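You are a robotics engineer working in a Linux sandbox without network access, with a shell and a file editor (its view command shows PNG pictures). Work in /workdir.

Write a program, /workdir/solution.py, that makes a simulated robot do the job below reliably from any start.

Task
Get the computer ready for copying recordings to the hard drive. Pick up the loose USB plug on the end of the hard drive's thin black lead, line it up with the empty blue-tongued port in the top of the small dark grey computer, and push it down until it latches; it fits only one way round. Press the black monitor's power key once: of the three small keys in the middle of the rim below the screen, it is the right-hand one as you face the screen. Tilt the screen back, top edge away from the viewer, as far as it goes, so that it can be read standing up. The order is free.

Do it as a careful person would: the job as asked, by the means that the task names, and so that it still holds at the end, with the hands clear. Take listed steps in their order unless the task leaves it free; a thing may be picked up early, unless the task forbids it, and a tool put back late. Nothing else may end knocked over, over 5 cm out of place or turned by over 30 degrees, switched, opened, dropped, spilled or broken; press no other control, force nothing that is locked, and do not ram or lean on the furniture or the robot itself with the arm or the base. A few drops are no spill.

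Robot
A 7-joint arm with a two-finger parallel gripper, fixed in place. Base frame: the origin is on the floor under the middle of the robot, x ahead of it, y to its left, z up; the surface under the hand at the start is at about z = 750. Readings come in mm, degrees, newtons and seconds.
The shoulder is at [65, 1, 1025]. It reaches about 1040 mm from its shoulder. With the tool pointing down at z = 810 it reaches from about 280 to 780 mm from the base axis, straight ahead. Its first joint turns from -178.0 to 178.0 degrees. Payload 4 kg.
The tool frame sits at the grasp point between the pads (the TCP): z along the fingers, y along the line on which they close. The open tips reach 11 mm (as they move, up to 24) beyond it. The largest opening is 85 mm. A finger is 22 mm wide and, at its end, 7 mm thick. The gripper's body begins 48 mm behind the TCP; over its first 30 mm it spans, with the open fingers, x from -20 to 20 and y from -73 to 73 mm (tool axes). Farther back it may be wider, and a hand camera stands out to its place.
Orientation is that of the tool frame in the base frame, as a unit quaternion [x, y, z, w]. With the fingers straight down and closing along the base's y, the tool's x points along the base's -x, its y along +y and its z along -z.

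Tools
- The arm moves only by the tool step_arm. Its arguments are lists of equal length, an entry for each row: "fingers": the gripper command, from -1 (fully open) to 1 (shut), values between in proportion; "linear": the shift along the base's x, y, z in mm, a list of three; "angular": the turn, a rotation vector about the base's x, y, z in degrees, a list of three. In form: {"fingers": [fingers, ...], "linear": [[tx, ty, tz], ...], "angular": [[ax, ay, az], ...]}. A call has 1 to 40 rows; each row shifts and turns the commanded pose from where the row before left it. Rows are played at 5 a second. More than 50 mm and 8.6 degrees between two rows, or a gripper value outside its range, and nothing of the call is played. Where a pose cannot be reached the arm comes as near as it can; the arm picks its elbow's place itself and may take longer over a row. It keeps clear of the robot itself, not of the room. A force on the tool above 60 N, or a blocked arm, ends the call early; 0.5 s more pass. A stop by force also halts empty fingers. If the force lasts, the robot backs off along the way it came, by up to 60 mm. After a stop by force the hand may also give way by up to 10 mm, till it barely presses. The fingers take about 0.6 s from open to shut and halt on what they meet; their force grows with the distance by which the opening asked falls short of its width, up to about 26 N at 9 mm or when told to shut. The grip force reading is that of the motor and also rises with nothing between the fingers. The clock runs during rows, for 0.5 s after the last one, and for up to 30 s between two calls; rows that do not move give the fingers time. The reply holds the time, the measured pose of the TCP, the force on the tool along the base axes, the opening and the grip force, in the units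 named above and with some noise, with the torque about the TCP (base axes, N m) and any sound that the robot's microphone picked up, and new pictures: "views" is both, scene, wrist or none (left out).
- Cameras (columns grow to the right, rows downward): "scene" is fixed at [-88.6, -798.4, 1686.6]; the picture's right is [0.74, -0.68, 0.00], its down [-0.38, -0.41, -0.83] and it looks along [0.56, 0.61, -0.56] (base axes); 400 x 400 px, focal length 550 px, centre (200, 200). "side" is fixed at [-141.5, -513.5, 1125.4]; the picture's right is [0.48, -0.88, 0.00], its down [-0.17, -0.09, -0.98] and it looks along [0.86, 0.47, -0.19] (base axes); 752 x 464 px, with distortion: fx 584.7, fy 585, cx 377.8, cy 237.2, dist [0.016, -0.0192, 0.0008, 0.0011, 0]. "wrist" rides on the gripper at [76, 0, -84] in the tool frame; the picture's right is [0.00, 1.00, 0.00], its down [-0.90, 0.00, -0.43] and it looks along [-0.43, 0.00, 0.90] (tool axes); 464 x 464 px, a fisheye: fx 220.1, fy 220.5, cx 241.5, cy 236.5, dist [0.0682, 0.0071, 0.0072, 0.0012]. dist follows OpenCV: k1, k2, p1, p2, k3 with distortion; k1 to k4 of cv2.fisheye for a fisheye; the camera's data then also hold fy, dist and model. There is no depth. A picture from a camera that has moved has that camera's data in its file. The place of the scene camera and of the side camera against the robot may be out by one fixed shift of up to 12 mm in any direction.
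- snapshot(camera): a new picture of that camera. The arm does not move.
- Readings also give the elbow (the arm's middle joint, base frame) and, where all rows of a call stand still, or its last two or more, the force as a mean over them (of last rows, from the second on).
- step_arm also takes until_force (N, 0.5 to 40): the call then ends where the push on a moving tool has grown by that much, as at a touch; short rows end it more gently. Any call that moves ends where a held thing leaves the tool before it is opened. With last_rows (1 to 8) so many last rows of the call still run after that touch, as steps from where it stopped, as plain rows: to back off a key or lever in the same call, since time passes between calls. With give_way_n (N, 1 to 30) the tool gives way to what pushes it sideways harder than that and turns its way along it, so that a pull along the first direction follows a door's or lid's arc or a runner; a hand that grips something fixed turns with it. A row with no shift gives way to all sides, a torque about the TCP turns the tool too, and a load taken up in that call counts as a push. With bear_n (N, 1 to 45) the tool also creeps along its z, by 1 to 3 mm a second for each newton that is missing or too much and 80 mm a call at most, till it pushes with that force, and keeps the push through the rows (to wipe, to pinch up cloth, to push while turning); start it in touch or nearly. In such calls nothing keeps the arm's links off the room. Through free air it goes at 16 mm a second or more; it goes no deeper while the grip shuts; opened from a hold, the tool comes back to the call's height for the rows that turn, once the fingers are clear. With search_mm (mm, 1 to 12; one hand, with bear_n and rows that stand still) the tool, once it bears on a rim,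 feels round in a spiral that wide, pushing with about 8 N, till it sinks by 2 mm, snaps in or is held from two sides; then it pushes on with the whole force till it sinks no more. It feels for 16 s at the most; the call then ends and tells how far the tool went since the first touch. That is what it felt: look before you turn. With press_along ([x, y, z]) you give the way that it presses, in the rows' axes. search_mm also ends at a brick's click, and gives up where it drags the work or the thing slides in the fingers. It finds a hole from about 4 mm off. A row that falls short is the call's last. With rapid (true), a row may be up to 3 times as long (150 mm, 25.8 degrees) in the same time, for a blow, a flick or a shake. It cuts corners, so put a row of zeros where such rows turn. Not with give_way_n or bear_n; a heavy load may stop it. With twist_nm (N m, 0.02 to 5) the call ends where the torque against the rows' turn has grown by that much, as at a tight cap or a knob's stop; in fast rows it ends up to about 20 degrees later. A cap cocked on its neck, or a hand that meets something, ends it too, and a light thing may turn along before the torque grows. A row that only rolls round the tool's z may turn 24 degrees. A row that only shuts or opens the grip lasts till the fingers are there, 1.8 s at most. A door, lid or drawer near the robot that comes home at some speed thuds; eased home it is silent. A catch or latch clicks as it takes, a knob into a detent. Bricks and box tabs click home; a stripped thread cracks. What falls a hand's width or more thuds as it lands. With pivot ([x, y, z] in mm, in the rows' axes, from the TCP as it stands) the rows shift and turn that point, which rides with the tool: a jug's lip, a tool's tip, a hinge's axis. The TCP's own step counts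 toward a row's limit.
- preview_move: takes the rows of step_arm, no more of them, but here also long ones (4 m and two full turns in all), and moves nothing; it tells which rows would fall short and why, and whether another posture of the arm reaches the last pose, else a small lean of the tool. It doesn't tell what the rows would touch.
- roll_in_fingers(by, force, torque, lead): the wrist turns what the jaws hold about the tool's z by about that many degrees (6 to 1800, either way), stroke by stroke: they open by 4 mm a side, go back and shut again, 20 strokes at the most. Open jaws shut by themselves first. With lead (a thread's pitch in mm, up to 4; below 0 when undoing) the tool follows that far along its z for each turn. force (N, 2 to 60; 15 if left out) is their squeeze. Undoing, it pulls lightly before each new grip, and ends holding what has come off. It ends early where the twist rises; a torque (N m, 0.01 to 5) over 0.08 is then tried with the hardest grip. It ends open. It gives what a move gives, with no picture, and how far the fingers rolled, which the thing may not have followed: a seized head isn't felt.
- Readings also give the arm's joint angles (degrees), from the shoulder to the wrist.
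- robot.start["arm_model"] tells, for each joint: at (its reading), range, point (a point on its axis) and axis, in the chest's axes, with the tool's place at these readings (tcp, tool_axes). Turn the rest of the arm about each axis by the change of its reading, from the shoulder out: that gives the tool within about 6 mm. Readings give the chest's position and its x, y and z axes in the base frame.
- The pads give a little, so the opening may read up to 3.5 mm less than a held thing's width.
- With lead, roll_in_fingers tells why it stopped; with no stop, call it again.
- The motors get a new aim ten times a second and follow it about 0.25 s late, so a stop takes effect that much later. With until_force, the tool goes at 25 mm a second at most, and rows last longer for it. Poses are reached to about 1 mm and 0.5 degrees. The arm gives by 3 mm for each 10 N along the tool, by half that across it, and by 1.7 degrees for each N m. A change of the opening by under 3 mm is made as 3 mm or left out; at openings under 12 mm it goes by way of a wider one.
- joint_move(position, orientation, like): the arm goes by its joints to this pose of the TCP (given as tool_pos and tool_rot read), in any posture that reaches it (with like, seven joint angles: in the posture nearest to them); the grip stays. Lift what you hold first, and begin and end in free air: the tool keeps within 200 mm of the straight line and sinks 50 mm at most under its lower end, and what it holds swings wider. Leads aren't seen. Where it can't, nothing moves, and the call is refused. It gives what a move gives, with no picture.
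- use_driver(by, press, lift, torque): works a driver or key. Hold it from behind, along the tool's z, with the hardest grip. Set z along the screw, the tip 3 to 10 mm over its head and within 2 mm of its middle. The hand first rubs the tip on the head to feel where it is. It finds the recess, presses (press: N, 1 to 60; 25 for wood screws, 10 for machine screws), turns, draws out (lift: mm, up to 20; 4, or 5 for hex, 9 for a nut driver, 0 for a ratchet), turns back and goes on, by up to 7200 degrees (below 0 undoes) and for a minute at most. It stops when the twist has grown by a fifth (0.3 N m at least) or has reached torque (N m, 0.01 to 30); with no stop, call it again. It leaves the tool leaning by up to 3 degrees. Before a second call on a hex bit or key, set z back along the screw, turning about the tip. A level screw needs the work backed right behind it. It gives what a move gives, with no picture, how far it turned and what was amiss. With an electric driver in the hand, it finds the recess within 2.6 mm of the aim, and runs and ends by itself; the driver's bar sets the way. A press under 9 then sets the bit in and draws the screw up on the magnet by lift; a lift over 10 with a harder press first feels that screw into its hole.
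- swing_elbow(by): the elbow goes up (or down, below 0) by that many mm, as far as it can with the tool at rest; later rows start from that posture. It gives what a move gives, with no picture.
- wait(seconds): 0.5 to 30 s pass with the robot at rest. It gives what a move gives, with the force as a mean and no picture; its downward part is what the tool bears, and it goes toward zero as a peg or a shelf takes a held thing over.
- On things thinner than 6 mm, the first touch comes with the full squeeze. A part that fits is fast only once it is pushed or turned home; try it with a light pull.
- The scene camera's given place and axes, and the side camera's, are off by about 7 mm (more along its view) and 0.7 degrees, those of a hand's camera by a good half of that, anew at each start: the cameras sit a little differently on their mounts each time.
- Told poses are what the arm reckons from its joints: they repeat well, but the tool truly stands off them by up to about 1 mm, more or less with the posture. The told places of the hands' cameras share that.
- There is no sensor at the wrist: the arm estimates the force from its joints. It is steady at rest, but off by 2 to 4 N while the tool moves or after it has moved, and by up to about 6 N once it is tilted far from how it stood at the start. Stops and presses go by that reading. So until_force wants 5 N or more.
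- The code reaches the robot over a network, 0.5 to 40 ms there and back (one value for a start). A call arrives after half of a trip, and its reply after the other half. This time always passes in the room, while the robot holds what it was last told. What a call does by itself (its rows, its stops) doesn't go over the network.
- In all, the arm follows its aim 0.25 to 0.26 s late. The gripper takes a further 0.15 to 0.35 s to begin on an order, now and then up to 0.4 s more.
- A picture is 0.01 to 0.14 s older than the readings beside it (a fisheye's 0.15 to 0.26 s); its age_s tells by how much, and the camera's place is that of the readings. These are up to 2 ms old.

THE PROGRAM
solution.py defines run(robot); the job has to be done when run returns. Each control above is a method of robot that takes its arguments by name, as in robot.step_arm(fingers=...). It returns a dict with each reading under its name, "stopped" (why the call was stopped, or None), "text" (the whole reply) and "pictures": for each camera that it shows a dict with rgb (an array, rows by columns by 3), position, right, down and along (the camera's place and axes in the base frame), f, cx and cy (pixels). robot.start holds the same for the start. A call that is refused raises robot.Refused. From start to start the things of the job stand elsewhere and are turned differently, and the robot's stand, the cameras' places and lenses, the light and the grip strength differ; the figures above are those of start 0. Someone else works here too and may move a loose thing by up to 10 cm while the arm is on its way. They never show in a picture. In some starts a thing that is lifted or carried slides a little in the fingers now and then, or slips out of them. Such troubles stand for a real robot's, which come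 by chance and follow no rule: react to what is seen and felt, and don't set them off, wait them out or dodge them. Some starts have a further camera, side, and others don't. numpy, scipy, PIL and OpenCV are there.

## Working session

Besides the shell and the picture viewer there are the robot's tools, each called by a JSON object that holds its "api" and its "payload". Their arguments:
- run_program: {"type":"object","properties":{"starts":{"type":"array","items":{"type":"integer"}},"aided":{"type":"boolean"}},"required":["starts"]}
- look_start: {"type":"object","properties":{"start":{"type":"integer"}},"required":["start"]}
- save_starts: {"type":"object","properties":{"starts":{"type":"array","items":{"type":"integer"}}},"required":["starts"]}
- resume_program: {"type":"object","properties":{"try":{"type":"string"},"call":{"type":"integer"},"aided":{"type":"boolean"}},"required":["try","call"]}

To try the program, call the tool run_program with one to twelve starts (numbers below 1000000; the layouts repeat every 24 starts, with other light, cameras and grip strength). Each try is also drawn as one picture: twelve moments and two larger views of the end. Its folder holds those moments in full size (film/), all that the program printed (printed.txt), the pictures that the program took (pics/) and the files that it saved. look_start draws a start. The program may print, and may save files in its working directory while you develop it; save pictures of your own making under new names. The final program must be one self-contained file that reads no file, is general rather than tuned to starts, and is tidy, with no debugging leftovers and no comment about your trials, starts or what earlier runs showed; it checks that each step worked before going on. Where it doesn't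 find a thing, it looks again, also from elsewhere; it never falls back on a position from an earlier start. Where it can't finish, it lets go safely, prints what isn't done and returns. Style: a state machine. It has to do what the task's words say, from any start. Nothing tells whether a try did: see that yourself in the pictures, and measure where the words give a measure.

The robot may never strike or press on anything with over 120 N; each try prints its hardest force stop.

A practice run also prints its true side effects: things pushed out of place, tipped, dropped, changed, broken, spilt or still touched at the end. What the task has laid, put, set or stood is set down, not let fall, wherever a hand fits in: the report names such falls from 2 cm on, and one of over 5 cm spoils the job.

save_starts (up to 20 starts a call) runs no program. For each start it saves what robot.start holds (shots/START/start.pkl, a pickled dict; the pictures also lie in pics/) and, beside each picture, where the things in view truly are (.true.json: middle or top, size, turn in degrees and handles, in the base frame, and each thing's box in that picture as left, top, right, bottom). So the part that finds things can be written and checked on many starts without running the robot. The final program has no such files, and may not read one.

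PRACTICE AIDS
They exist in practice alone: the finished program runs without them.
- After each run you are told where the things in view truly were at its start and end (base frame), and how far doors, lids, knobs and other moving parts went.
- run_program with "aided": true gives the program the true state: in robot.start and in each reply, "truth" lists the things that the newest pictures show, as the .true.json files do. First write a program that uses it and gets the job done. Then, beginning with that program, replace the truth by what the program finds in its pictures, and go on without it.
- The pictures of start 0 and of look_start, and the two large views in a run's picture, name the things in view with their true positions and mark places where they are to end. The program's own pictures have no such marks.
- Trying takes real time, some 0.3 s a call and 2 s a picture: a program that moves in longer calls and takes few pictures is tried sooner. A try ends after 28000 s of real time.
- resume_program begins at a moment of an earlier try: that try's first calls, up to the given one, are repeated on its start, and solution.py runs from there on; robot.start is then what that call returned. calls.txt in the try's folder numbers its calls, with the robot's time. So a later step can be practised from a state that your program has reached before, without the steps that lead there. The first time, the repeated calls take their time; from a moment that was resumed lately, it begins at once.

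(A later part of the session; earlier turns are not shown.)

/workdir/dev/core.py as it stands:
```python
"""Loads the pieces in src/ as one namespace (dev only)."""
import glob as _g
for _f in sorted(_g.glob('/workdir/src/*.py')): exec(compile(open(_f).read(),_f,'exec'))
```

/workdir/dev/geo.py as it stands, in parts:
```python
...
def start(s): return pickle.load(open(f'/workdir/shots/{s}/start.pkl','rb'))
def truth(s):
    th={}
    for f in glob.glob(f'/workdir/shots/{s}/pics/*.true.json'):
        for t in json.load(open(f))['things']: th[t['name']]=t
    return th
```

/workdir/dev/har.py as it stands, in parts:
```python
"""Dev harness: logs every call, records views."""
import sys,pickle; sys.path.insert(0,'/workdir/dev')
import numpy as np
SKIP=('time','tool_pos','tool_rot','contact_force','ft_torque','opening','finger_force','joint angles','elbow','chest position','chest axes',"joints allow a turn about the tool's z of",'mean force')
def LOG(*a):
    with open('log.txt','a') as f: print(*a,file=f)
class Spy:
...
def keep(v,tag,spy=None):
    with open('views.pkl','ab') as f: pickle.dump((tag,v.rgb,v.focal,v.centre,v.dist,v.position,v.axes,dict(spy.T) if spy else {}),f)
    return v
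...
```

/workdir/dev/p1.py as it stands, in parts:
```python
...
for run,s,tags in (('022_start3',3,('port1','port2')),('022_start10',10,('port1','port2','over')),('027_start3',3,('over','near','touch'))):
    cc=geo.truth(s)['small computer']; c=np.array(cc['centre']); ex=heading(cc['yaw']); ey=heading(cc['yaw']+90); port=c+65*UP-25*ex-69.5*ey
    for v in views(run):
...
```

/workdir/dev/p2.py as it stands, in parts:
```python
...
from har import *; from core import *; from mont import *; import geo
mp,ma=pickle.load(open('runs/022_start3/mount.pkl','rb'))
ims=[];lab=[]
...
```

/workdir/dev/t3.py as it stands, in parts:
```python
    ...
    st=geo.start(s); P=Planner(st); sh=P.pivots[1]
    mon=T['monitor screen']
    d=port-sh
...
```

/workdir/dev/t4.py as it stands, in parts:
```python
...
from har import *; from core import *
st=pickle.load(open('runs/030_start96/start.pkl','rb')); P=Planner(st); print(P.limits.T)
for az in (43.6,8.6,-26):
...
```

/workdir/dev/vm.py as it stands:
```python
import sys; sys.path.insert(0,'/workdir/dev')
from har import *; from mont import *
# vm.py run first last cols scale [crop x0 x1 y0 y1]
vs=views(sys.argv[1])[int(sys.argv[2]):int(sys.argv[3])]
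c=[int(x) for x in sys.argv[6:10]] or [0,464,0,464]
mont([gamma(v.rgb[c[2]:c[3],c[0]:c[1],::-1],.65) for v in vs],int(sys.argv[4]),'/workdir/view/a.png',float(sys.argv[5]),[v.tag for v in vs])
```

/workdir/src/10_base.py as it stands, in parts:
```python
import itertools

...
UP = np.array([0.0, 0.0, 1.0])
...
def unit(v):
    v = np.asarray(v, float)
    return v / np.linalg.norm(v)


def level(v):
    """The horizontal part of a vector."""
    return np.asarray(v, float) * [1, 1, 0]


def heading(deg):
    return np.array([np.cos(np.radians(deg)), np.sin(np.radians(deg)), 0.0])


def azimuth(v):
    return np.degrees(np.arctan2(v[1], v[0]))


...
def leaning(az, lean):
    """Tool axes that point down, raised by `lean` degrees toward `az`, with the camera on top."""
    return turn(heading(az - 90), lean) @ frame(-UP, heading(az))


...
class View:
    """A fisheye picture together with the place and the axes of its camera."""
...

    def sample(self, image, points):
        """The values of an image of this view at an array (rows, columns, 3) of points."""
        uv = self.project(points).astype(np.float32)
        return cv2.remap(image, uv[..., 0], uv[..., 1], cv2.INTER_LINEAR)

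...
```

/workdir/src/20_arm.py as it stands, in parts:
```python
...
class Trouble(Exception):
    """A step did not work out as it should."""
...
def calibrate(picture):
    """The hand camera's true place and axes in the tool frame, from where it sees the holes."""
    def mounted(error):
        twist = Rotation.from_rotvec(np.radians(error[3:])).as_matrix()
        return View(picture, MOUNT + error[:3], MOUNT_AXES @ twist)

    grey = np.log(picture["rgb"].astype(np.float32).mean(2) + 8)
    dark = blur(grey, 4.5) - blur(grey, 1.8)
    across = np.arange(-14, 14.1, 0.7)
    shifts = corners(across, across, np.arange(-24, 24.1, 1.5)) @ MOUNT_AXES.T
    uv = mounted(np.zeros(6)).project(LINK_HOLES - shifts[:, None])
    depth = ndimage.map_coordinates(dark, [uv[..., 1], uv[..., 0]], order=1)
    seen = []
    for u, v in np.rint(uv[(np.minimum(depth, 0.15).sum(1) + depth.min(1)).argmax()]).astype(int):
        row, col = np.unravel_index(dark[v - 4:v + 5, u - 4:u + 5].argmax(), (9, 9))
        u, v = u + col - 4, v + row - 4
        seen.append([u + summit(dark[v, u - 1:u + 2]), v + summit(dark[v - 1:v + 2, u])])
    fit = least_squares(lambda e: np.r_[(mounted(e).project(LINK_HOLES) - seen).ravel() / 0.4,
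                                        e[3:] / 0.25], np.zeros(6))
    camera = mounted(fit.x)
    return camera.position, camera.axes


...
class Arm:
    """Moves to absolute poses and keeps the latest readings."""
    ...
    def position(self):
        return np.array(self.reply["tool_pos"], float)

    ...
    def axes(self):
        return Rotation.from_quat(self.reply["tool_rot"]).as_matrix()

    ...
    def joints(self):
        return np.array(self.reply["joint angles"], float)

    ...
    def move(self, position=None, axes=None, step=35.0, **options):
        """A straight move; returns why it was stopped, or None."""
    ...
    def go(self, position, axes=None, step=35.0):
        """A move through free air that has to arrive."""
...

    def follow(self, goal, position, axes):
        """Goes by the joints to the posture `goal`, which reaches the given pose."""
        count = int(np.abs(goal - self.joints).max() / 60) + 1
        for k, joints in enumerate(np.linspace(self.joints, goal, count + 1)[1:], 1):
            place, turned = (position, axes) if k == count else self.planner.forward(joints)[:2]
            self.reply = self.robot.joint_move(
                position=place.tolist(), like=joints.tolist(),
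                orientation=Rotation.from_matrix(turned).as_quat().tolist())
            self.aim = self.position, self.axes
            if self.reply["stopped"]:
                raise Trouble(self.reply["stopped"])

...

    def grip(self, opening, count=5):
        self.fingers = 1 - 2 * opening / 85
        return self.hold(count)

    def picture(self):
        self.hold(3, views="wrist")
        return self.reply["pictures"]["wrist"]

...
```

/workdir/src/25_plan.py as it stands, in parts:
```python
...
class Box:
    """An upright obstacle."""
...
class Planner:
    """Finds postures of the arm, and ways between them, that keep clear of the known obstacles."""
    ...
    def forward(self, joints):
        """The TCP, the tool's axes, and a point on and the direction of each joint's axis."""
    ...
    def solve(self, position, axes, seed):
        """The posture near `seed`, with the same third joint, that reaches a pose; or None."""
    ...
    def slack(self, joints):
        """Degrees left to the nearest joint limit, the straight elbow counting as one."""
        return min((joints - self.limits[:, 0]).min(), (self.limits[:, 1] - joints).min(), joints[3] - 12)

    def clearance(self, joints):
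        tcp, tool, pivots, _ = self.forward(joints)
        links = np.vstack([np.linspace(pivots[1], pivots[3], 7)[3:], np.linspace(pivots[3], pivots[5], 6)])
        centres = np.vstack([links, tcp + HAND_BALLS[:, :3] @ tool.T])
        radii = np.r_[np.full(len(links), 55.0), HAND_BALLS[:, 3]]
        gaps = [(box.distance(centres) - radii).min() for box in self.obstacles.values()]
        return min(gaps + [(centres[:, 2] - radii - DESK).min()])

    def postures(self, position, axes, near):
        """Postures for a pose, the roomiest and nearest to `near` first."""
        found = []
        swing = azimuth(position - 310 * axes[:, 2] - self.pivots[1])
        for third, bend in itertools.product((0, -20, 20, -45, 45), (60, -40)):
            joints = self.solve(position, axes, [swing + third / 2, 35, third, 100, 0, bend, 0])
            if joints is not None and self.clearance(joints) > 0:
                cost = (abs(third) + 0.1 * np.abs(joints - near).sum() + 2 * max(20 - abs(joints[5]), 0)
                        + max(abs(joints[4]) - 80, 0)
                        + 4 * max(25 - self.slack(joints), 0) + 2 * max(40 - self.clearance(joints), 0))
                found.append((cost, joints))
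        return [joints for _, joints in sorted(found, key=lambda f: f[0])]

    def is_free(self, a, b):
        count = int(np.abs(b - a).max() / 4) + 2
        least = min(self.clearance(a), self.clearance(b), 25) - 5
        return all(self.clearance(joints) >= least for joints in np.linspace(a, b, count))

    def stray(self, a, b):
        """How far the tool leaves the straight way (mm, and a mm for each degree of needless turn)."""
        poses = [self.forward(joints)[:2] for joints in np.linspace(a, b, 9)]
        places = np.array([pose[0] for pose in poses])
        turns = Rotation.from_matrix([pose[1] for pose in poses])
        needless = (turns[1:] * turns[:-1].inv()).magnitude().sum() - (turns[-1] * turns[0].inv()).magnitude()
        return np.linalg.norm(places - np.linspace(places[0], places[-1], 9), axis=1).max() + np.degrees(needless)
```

```bash
cd /workdir && r=$(ls runs | tail -1); cut -c1-330 runs/$r/log.txt | sed -e 's/F \[.*q/q/' | tail -36
```

```text
1 step_ 1.4 [365.7, -278.4, 1239.3] q [-39, 17, 6, 50, -2, 113, -136]   
2 joint 4.5 [416.3, -196.1, 1243.5] q [-29, 3, 1, 70, -1, 91, -91]   
3 joint 7.4 [436.0, -98.3, 1244.6] q [-14, -12, 2, 90, -1, 69, -45]   
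4 joint 10.4 [419.9, -0.7, 1240.4] q [-1, -27, 0, 110, 0, 47, 1]   
PREVIEW 420 -37 1240 50 every row is in reach
REFUSED it found no way there; nothing moved
5 joint 11.9 [335.1, -252.5, 1240.6] q [-18, -27, 16, 109, 11, 47, -5]   
ok without like [-121.1, 52.2, 1400.9]
6 joint 13.4 [419.7, 0.2, 1239.8] q [-1, -27, 0, 110, -1, 47, 1]   
PREVIEW 420 -25 1240 50 every row is in reach
REFUSED it found no way there; nothing moved
7 joint 14.7 [380.1, -177.7, 1240.4] q [-10, -27, 12, 110, 9, 47, -5]   
ok without like [-129.0, 29.1, 1400.0]
8 joint 15.9 [420.6, 0.4, 1239.7] q [0, -27, 0, 110, 0, 47, 0]   
PREVIEW 480 -37 1240 50 every row is in reach
9 joint 18.6 [382.9, -289.3, 1240.3] q [-46, -16, 1, 104, -11, 42, 15]   
ok [-24.9, 79.9, 1429.1]
10 joint 21.3 [419.8, -0.4, 1240.0] q [-1, -27, 0, 110, -1, 47, 1]   
PREVIEW 540 -37 1240 50 every row is in reach
11 joint 24.1 [430.9, -325.7, 1240.2] q [-46, -8, 0, 98, -10, 40, 13]   
ok [17.1, 36.1, 1442.0]
12 joint 26.8 [420.1, -0.0, 1239.4] q [-1, -27, 0, 110, 0, 47, 1]   
PREVIEW 420 -37 1240 30 every row is in reach
13 joint 29.7 [334.9, -253.0, 1240.1] q [-47, -12, 0, 89, -6, 74, 10]   
ok [-2.0, 59.1, 1437.0]
14 joint 32.5 [419.5, -0.5, 1239.6] q [0, -27, 0, 110, 0, 47, 0]   
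PREVIEW 420 -37 1300 50 every row is in reach
REFUSED it found no way there; nothing moved
15 joint 34.1 [335.3, -252.8, 1300.0] q [-18, -25, 15, 97, 10, 57, -4]   
ok without like [-110.1, 49.0, 1407.1]
16 joint 35.7 [419.8, -0.3, 1240.0] q [0, -27, 0, 110, 0, 47, 1]   
PREVIEW 420 -37 1240 50 every row is in reach
REFUSED it found no way there; nothing moved
17 joint 37.4 [334.7, -252.8, 1240.0] q [-18, -27, 16, 109, 11, 47, -5]   
ok without like [-120.1, 53.0, 1401.2]
18 joint 38.9 [419.7, 0.6, 1240.4] q [0, -27, 0, 110, 1, 47, -1]   
```

```bash
cd /workdir
python3 - <<'EOF'
p='/workdir/src/20_arm.py'; s=open(p).read()
a=s.index("    def follow(self"); b=s.index("    def grip(self")
s=s[:a]+'''    def follow(self, route, position, axes):
        """Goes by the joints along a list of postures, the last of which reaches the given pose."""
        stops = []
        for a, b in zip(route, route[1:]):
            stops += list(np.linspace(a, b, int(np.abs(b - a).max() / 60) + 2)[1:])
        for joints in stops:
            place, turned = (position, axes) if joints is stops[-1] else self.planner.forward(joints)[:2]
            self.reply = self.robot.joint_move(
                position=place.tolist(), like=joints.tolist(),
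                orientation=Rotation.from_matrix(turned).as_quat().tolist())
            self.aim = self.position, self.axes
            if self.reply["stopped"]:
                raise Trouble(self.reply["stopped"])

    def travel(self, position, axes):
        """Goes to a pose on a way that keeps clear of the known obstacles."""
        for goal in self.planner.postures(position, axes, self.joints):
            route = self.planner.route(self.joints, goal)
            if route:
                with contextlib.suppress(self.robot.Refused):
                    return self.follow(route, position, axes)
        raise Trouble("no free way to a pose")

'''+s[b:]
open(p,'w').write(s)
p='/workdir/src/10_base.py'; s=open(p).read()
s=s.replace("import itertools","import contextlib\nimport itertools")
s=s.replace('''    def sample(self''','''    def ray(self, uv):
        """The direction in which a pixel looks."""
        m = (np.asarray(uv, float) - self.centre) / self.focal
        bent, k = np.hypot(*m) + 1e-9, self.dist
        a = bent
        for _ in range(8):
            s = a * a
            a = bent / (1 + s * (k[0] + s * (k[1] + s * (k[2] + s * k[3]))))
        return self.axes @ np.r_[m / bent * np.sin(a), np.cos(a)]

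    def sample(self''')
open(p,'w').write(s)
p='/workdir/src/25_plan.py'; s=open(p).read()
s=s.replace('''        """Degrees left to the nearest joint limit, the straight elbow counting as one."""
        return min((joints - self.limits[:, 0]).min(), (self.limits[:, 1] - joints).min(), joints[3] - 12)''','''        """Degrees left to the nearest joint limit; a straight elbow, or one swung far back, counts as one."""
        return min((joints - self.limits[:, 0]).min(), (self.limits[:, 1] - joints).min(),
                   joints[3] - 12, joints[1] + 30)''')
s=s.replace('''            if joints is not None and self.clearance(joints) > 0:
''','''            if joints is None or any(np.abs(joints - other).max() < 3 for _, other in found):
                continue
            if self.clearance(joints) > least:
''').replace("def postures(self, position, axes, near):","def postures(self, position, axes, near, least=0.0):")
a=s.index("    def stray(self")
s=s[:a]+'''    def detours(self, joints):
        """Ways out of a posture: none, straight back, up, and up to high above the table."""
        tcp, tool = self.forward(joints)[:2]
        back = self.solve(tcp - 90 * tool[:, 2] + 30 * UP, tool, joints)
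        raised = self.solve(tcp + 150 * UP - 60 * unit(level(tcp)), tool, joints)
        high = np.array([joints[0], -8, 0, 78, 0, 85, 0])
        ways = [[], [back], [raised], [high], [back, high], [raised, high]]
        return [way for way in ways if all(via is not None for via in way)
                and all(self.is_free(a, b) for a, b in zip([joints] + way, way))]

    def route(self, a, b):
        """The shortest free list of postures from a to b that was found; or None."""
        if self.is_free(a, b):
            return [a, b]
        pairs = [([a] + out, into[::-1] + [b]) for out in self.detours(a) for into in self.detours(b)]
        for first, second in sorted(pairs, key=lambda p: np.abs(np.diff(p[0] + p[1], axis=0)).sum()):
            if self.is_free(first[-1], second[0]):
                return first + second
        return None
'''
open(p,'w').write(s)
EOF
cat > dev/fake.py <<'EOF'
"""A kinematic stand-in for the robot: plays moves on the planner's model (no physics, no pictures)."""
import sys; sys.path.insert(0,'/workdir/dev')
from core import *
class Fake:
    class Refused(Exception): pass
    def __init__(s,start,talk=False):
        s.start=start; s.P=Planner(start); s.q=np.array(start['joint angles'],float); s.p=np.array(start['tool_pos'],float); s.R=Rotation.from_quat(start['tool_rot']).as_matrix(); s.talk=talk; s.trace=[]; s.n=0
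    def rep(s,k):
        s.n+=1
        if s.talk: print(k,s.p.round(),s.q.round())
        return {'tool_pos':s.p.tolist(),'tool_rot':Rotation.from_matrix(s.R).as_quat().tolist(),'joint angles':s.q.tolist(),'opening':85,'stopped':None,'pictures':s.start['pictures'],'text':'','contact_force':[0,0,0]}
    def joint_move(s,position,orientation,like):
        s.p=np.array(position); s.R=Rotation.from_quat(orientation).as_matrix(); s.q=np.array(like); s.trace.append(s.q); return s.rep('J')
    def step_arm(s,fingers,linear,angular,**o):
        for l,a in zip(linear,angular):
            s.p=s.p+l; s.R=Rotation.from_rotvec(np.radians(a)).as_matrix()@s.R
            q=s.P.solve(s.p,s.R,s.q)
            if q is None: print('   !! no IK',s.p.round(),s.q.round()); break
            s.q=q; s.trace.append(q)
        return s.rep('S')
EOF
cat > solution.py <<'EOF'
import sys; sys.path.insert(0,'/workdir/dev')
from har import *
from core import *
DOWN=[0,0,-1]
def run(robot):
    try: body(robot)
    except Exception as e: LOG('FAILED',repr(e))
def body(robot,T=None):
    fake=T is not None
    if not fake: robot=Spy(robot); T=robot.T
    a=Arm(robot)
    def look(tag): return None if fake else keep(a.look(),tag,robot)
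    p=a.position; p[2]=1240; a.go(p)
    if not fake:
        pic=a.picture(); a.mount=calibrate(pic); pickle.dump(a.mount,open('mount.pkl','wb')); pickle.dump(robot.start,open('start.pkl','wb'))
        keep(View(pic,a.position+a.axes@a.mount[0],a.axes@a.mount[1]),'cal',robot)
    sc=robot.start['pictures']['scene']; p,d=np.array(sc['position']),np.array(sc['along']); A=azimuth(p+d*(850-p[2])/d[2])
    for off in (30,0,-30):
        a.travel(540*heading(A+off)+1240*UP,leaning(A+off,50)); look(f'survey{off}')
    ms=T['monitor screen']; na=azimuth(np.cross(UP,ms['axis'])); n=heading(na); mc=np.array(ms['centre']); cc=T['small computer']; c=np.array(cc['centre'])
    a.planner.obstacles={'m':Box(mc+12*n-30*UP,na,[40,446,366]),'c':Box(c,cc['yaw'],[170,220,130])}
    key=level(mc)-4*n+21*heading(na-90)+820*UP; R=leaning(na,60); E=np.array([11,0,24.5])
    a.travel(key-200*n+170*UP,R); look('front')
    a.go(key-70*n+30*UP-R@E,R); look('keys'); a.go(key-200*n+170*UP,R)
    B=(azimuth(mc)+azimuth(c))/2
    for rad,off in ((340,-35),(340,0),(340,35),(560,25)):
        try: a.travel(rad*heading(B+off)+930*UP,leaning(B+off,10)); look(f'scan{rad}_{off}')
        except Trouble as e: print('SKIP',rad,off,e) if fake else LOG('SKIP',rad,off,e)
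    ex=heading(cc['yaw']); ey=heading(cc['yaw']+90); port=c+65*UP-25*ex-69.5*ey; h=max([-ex,ey],key=lambda v:v@port)
    d=unit(level(c)); a.travel(c+215*UP-120*d,leaning(azimuth(d),55)); look('top')
    Rv=leaning(azimuth(h),60); a.travel(port+45*UP-20*h,Rv); look('port')
    return A
EOF
cat > dev/t5.py <<'EOF'
import sys,time; sys.path.insert(0,'/workdir/dev'); sys.path.insert(0,'/workdir')
from fake import *; import geo, solution
for s in range(24):
    f=Fake(geo.start(s)); t=time.time()
    try: A=solution.body(f,geo.truth(s)); tr=np.array(f.trace); print(s,'ok',round(A),f.n,'minq2',tr[:,1].min().round(),round(time.time()-t,1),end=' | ')
    except Trouble as e: print(s,'TROUBLE',e,f.p.round())
EOF
python3 dev/t5.py
```

```text
   !! no IK [ 376.  -25. 1240.] [108. -28.  69.  76.  28. 112. 149.]
0 ok 9 17 minq2 -28.0 0.1 | 1 ok -1 17 minq2 -10.0 0.1 | 2 ok 5 17 minq2 -10.0 0.1 | 3 ok 2 17 minq2 -24.0 0.1 |    !! no IK [ 507.  202. 1240.] [ 12.  31. -32.  38.  17. 114. 147.]
4 ok 9 18 minq2 -10.0 0.1 | 5 ok 3 17 minq2 -10.0 0.1 | 6 ok 3 17 minq2 -10.0 0.1 | 7 ok 9 16 minq2 -10.0 0.1 | 8 ok 2 18 minq2 -25.0 0.1 | 9 ok 3 17 minq2 -10.0 0.1 | 10 ok 4 18 minq2 -10.0 0.1 | 11 ok 7 18 minq2 -10.0 0.1 | 12 ok -35 16 minq2 -10.0 0.1 |    !! no IK [ 487.  240. 1240.] [ 21.  30. -21.  38.  11. 114. 145.]
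13 ok 5 18 minq2 -10.0 0.1 | 14 ok 0 17 minq2 -10.0 0.1 |    !! no IK [ 457.  -50. 1240.] [  40.   30.   95.   63.  -34.  116. -140.]
15 ok 3 17 minq2 -10.0 0.1 | 16 ok 3 18 minq2 -10.0 0.1 | 17 ok -1 19 minq2 -10.0 0.1 | 18 ok 23 19 minq2 -10.0 0.1 |    !! no IK [ 374.  -43. 1240.] [107. -29.  68.  75.  29. 113. 151.]
19 ok 12 18 minq2 -29.0 0.1 | 20 ok 14 17 minq2 -12.0 0.2 |    !! no IK [ 488.  144. 1240.] [ -0.  26. -39.  47.  17. 111. 150.]
21 ok -1 18 minq2 -10.0 0.1 | 22 ok 3 17 minq2 -10.0 0.1 | 23 TROUBLE no free way to a pose [ 184. -508. 1240.]
```

```bash
cd /workdir && python3 - <<'EOF'
s=open('solution.py').read()
s=s.replace('''    a.travel(key-200*n+170*UP,R); look('front')
    a.go(key-70*n+30*UP-R@E,R); look('keys'); a.go(key-200*n+170*UP,R)
''','''    for off in (0,-20,-40):
        d=heading(na+off); R=leaning(na+off,60)
        ps=a.planner.postures(key-200*d+170*UP,R,a.joints)
        if ps and a.planner.slack(ps[0])>12: break
    a.travel(key-200*d+170*UP,R); look('front')
    a.go(key-70*d+30*UP-R@E,R); look('keys'); a.go(key-200*d+170*UP,R)
''').replace("a.go(p)\n","a.move(p)\n")
open('solution.py','w').write(s)
EOF
python3 dev/t5.py | grep -c TROUBLE
```

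```text
0
```

{"api": "run_program", "payload": {"starts": [119], "aided": true}}

```text
start 119: the program ran to its end; ended at 59 s after 29 calls; force stops 0; side effects: none; picture: runs/032_start119/film.png
truly, at the start (base frame, mm): hard drive plug middle [200.0, -495.0, 757.0], turned -12.0 degrees; small computer middle [688.0, -568.0, 815.0], turned -141.0 degrees; monitor power key middle [193.0, -756.0, 820.0], slid to -0.0 (shut 0.0, open 1.0); monitor screen middle [214.0, -757.0, 962.0], turned to 0.0 degrees (shut -15.0, open 4.0)
truly, at the end (base frame, mm): hard drive plug middle [200.0, -495.0, 757.0], turned -12.0 degrees; small computer middle [688.0, -568.0, 815.0], turned -141.0 degrees; monitor power key middle [193.0, -756.0, 820.0], slid to -0.0 (shut 0.0, open 1.0); monitor screen middle [214.0, -757.0, 962.0], turned to 0.0 degrees (shut -15.0, open 4.0); video plug middle [671.0, -659.0, 895.0], turned -141.0 degrees; capo lever middle [710.0, -406.0, 755.0], turned to 0.0 degrees (shut 0.0, open -24.0); ukulele capo middle [725.0, -382.0, 755.0], turned -134.0 degrees; spruce ukulele c string tuning peg middle [687.0, -278.0, 766.0], turned to -0.0 degrees (shut 0.0, open 360.0); external hard drive middle [470.0, -576.0, 758.0], turned -135.0 degrees; wax tin lid middle [863.0, -318.0, 768.0], turned -135.0 degrees; spruce ukulele e string tuning peg middle [627.0, -218.0, 765.0], turned to 0.0 degrees (shut 0.0, open 360.0); monitor video lead middle [466.0, -692.0, 785.0]; stubby screwdriver middle [916.0, -463.0, 766.0], turned -110.0 degrees; wax tin middle [863.0, -318.0, 760.0], turned -135.0 degrees; computer cord middle [688.0, -768.0, 776.0]; spruce ukulele a string tuning peg middle [651.0, -194.0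, 774.0], turned to 0.0 degrees (shut 0.0, open 360.0)
truly, parts that move: monitor power key slides from 0 (shut) to 1 (open) mm: -0 at the start, -0 to -0 on the way, -0 at the end; monitor screen turns from -15 (shut) to 4 (open) degrees: 0 at the start, 0 to 0 on the way, 0 at the end; tuner display turns from -150 (shut) to 150 (open) degrees: -0 at the start, -0 to -0 on the way, -0 at the end; monitor dimmer key slides from 0 (shut) to 1 (open) mm: -0 at the start, -0 to -0 on the way, -0 at the end; monitor brighter key slides from 0 (shut) to 1 (open) mm: -0 at the start, -0 to -0 on the way, -0 at the end; mahogany ukulele g string tuning peg turns from 0 (shut) to 360 (open) degrees: -0 at the start, -0 to -0 on the way, -0 at the end; mahogany ukulele c string tuning peg turns from 0 (shut) to 360 (open) degrees: -0 at the start, -0 to -0 on the way, -0 at the end; pliers handle turns from 0 (shut) to 62 (open) degrees: -0 at the start, -0 to -0 on the way, -0 at the end
```

```bash
cd /workdir && r=$(ls runs | tail -1); grep -E "FAIL|SKIP|stop" runs/$r/log.txt; python3 dev/vm.py $r 0 12 4 0.8
```

```text
(no output)
```

View /workdir/view/a.png

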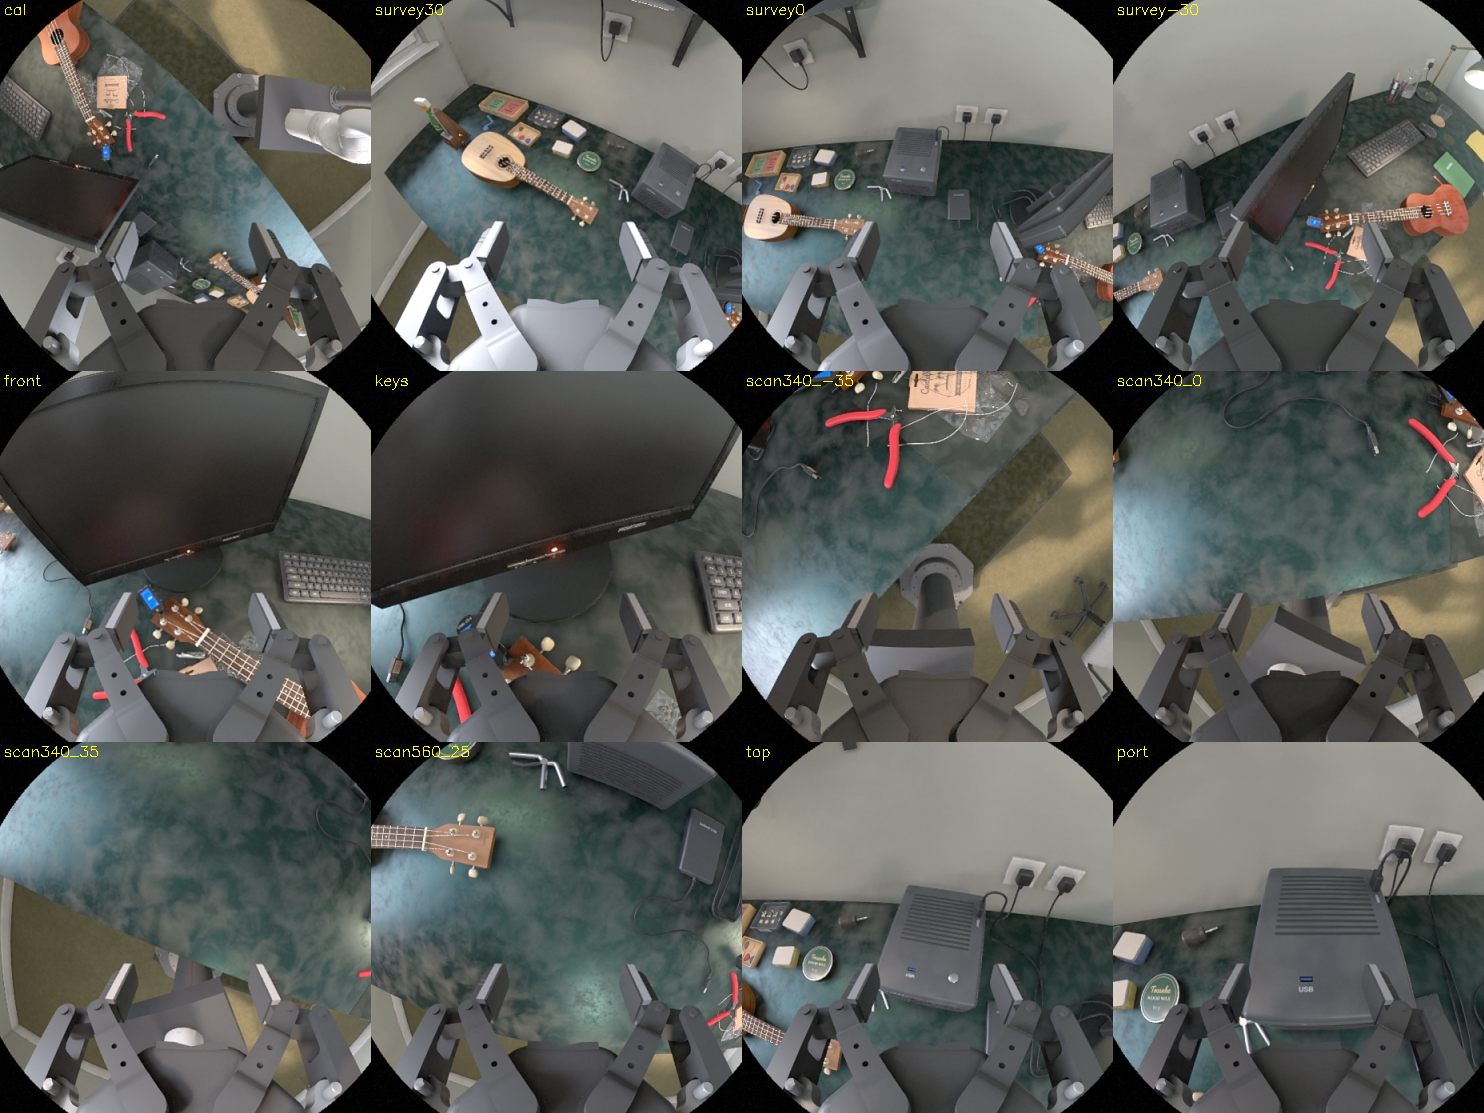

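```bash
cd /workdir && sed -i 's/for off in (30,0,-30):/for off in (45,15,-15,-45):/; s/for rad,off in ((340,-35),(340,0),(340,35),(560,25)):/for rad,off in ((430,-30),(430,0),(430,30),(600,20)):/' solution.py && python3 dev/t5.py | grep -E "TROUBLE|SKIP" | cut -c1-200 | tail -8; cp solution.py dev/exp033.py
```

```text
(no output)
```

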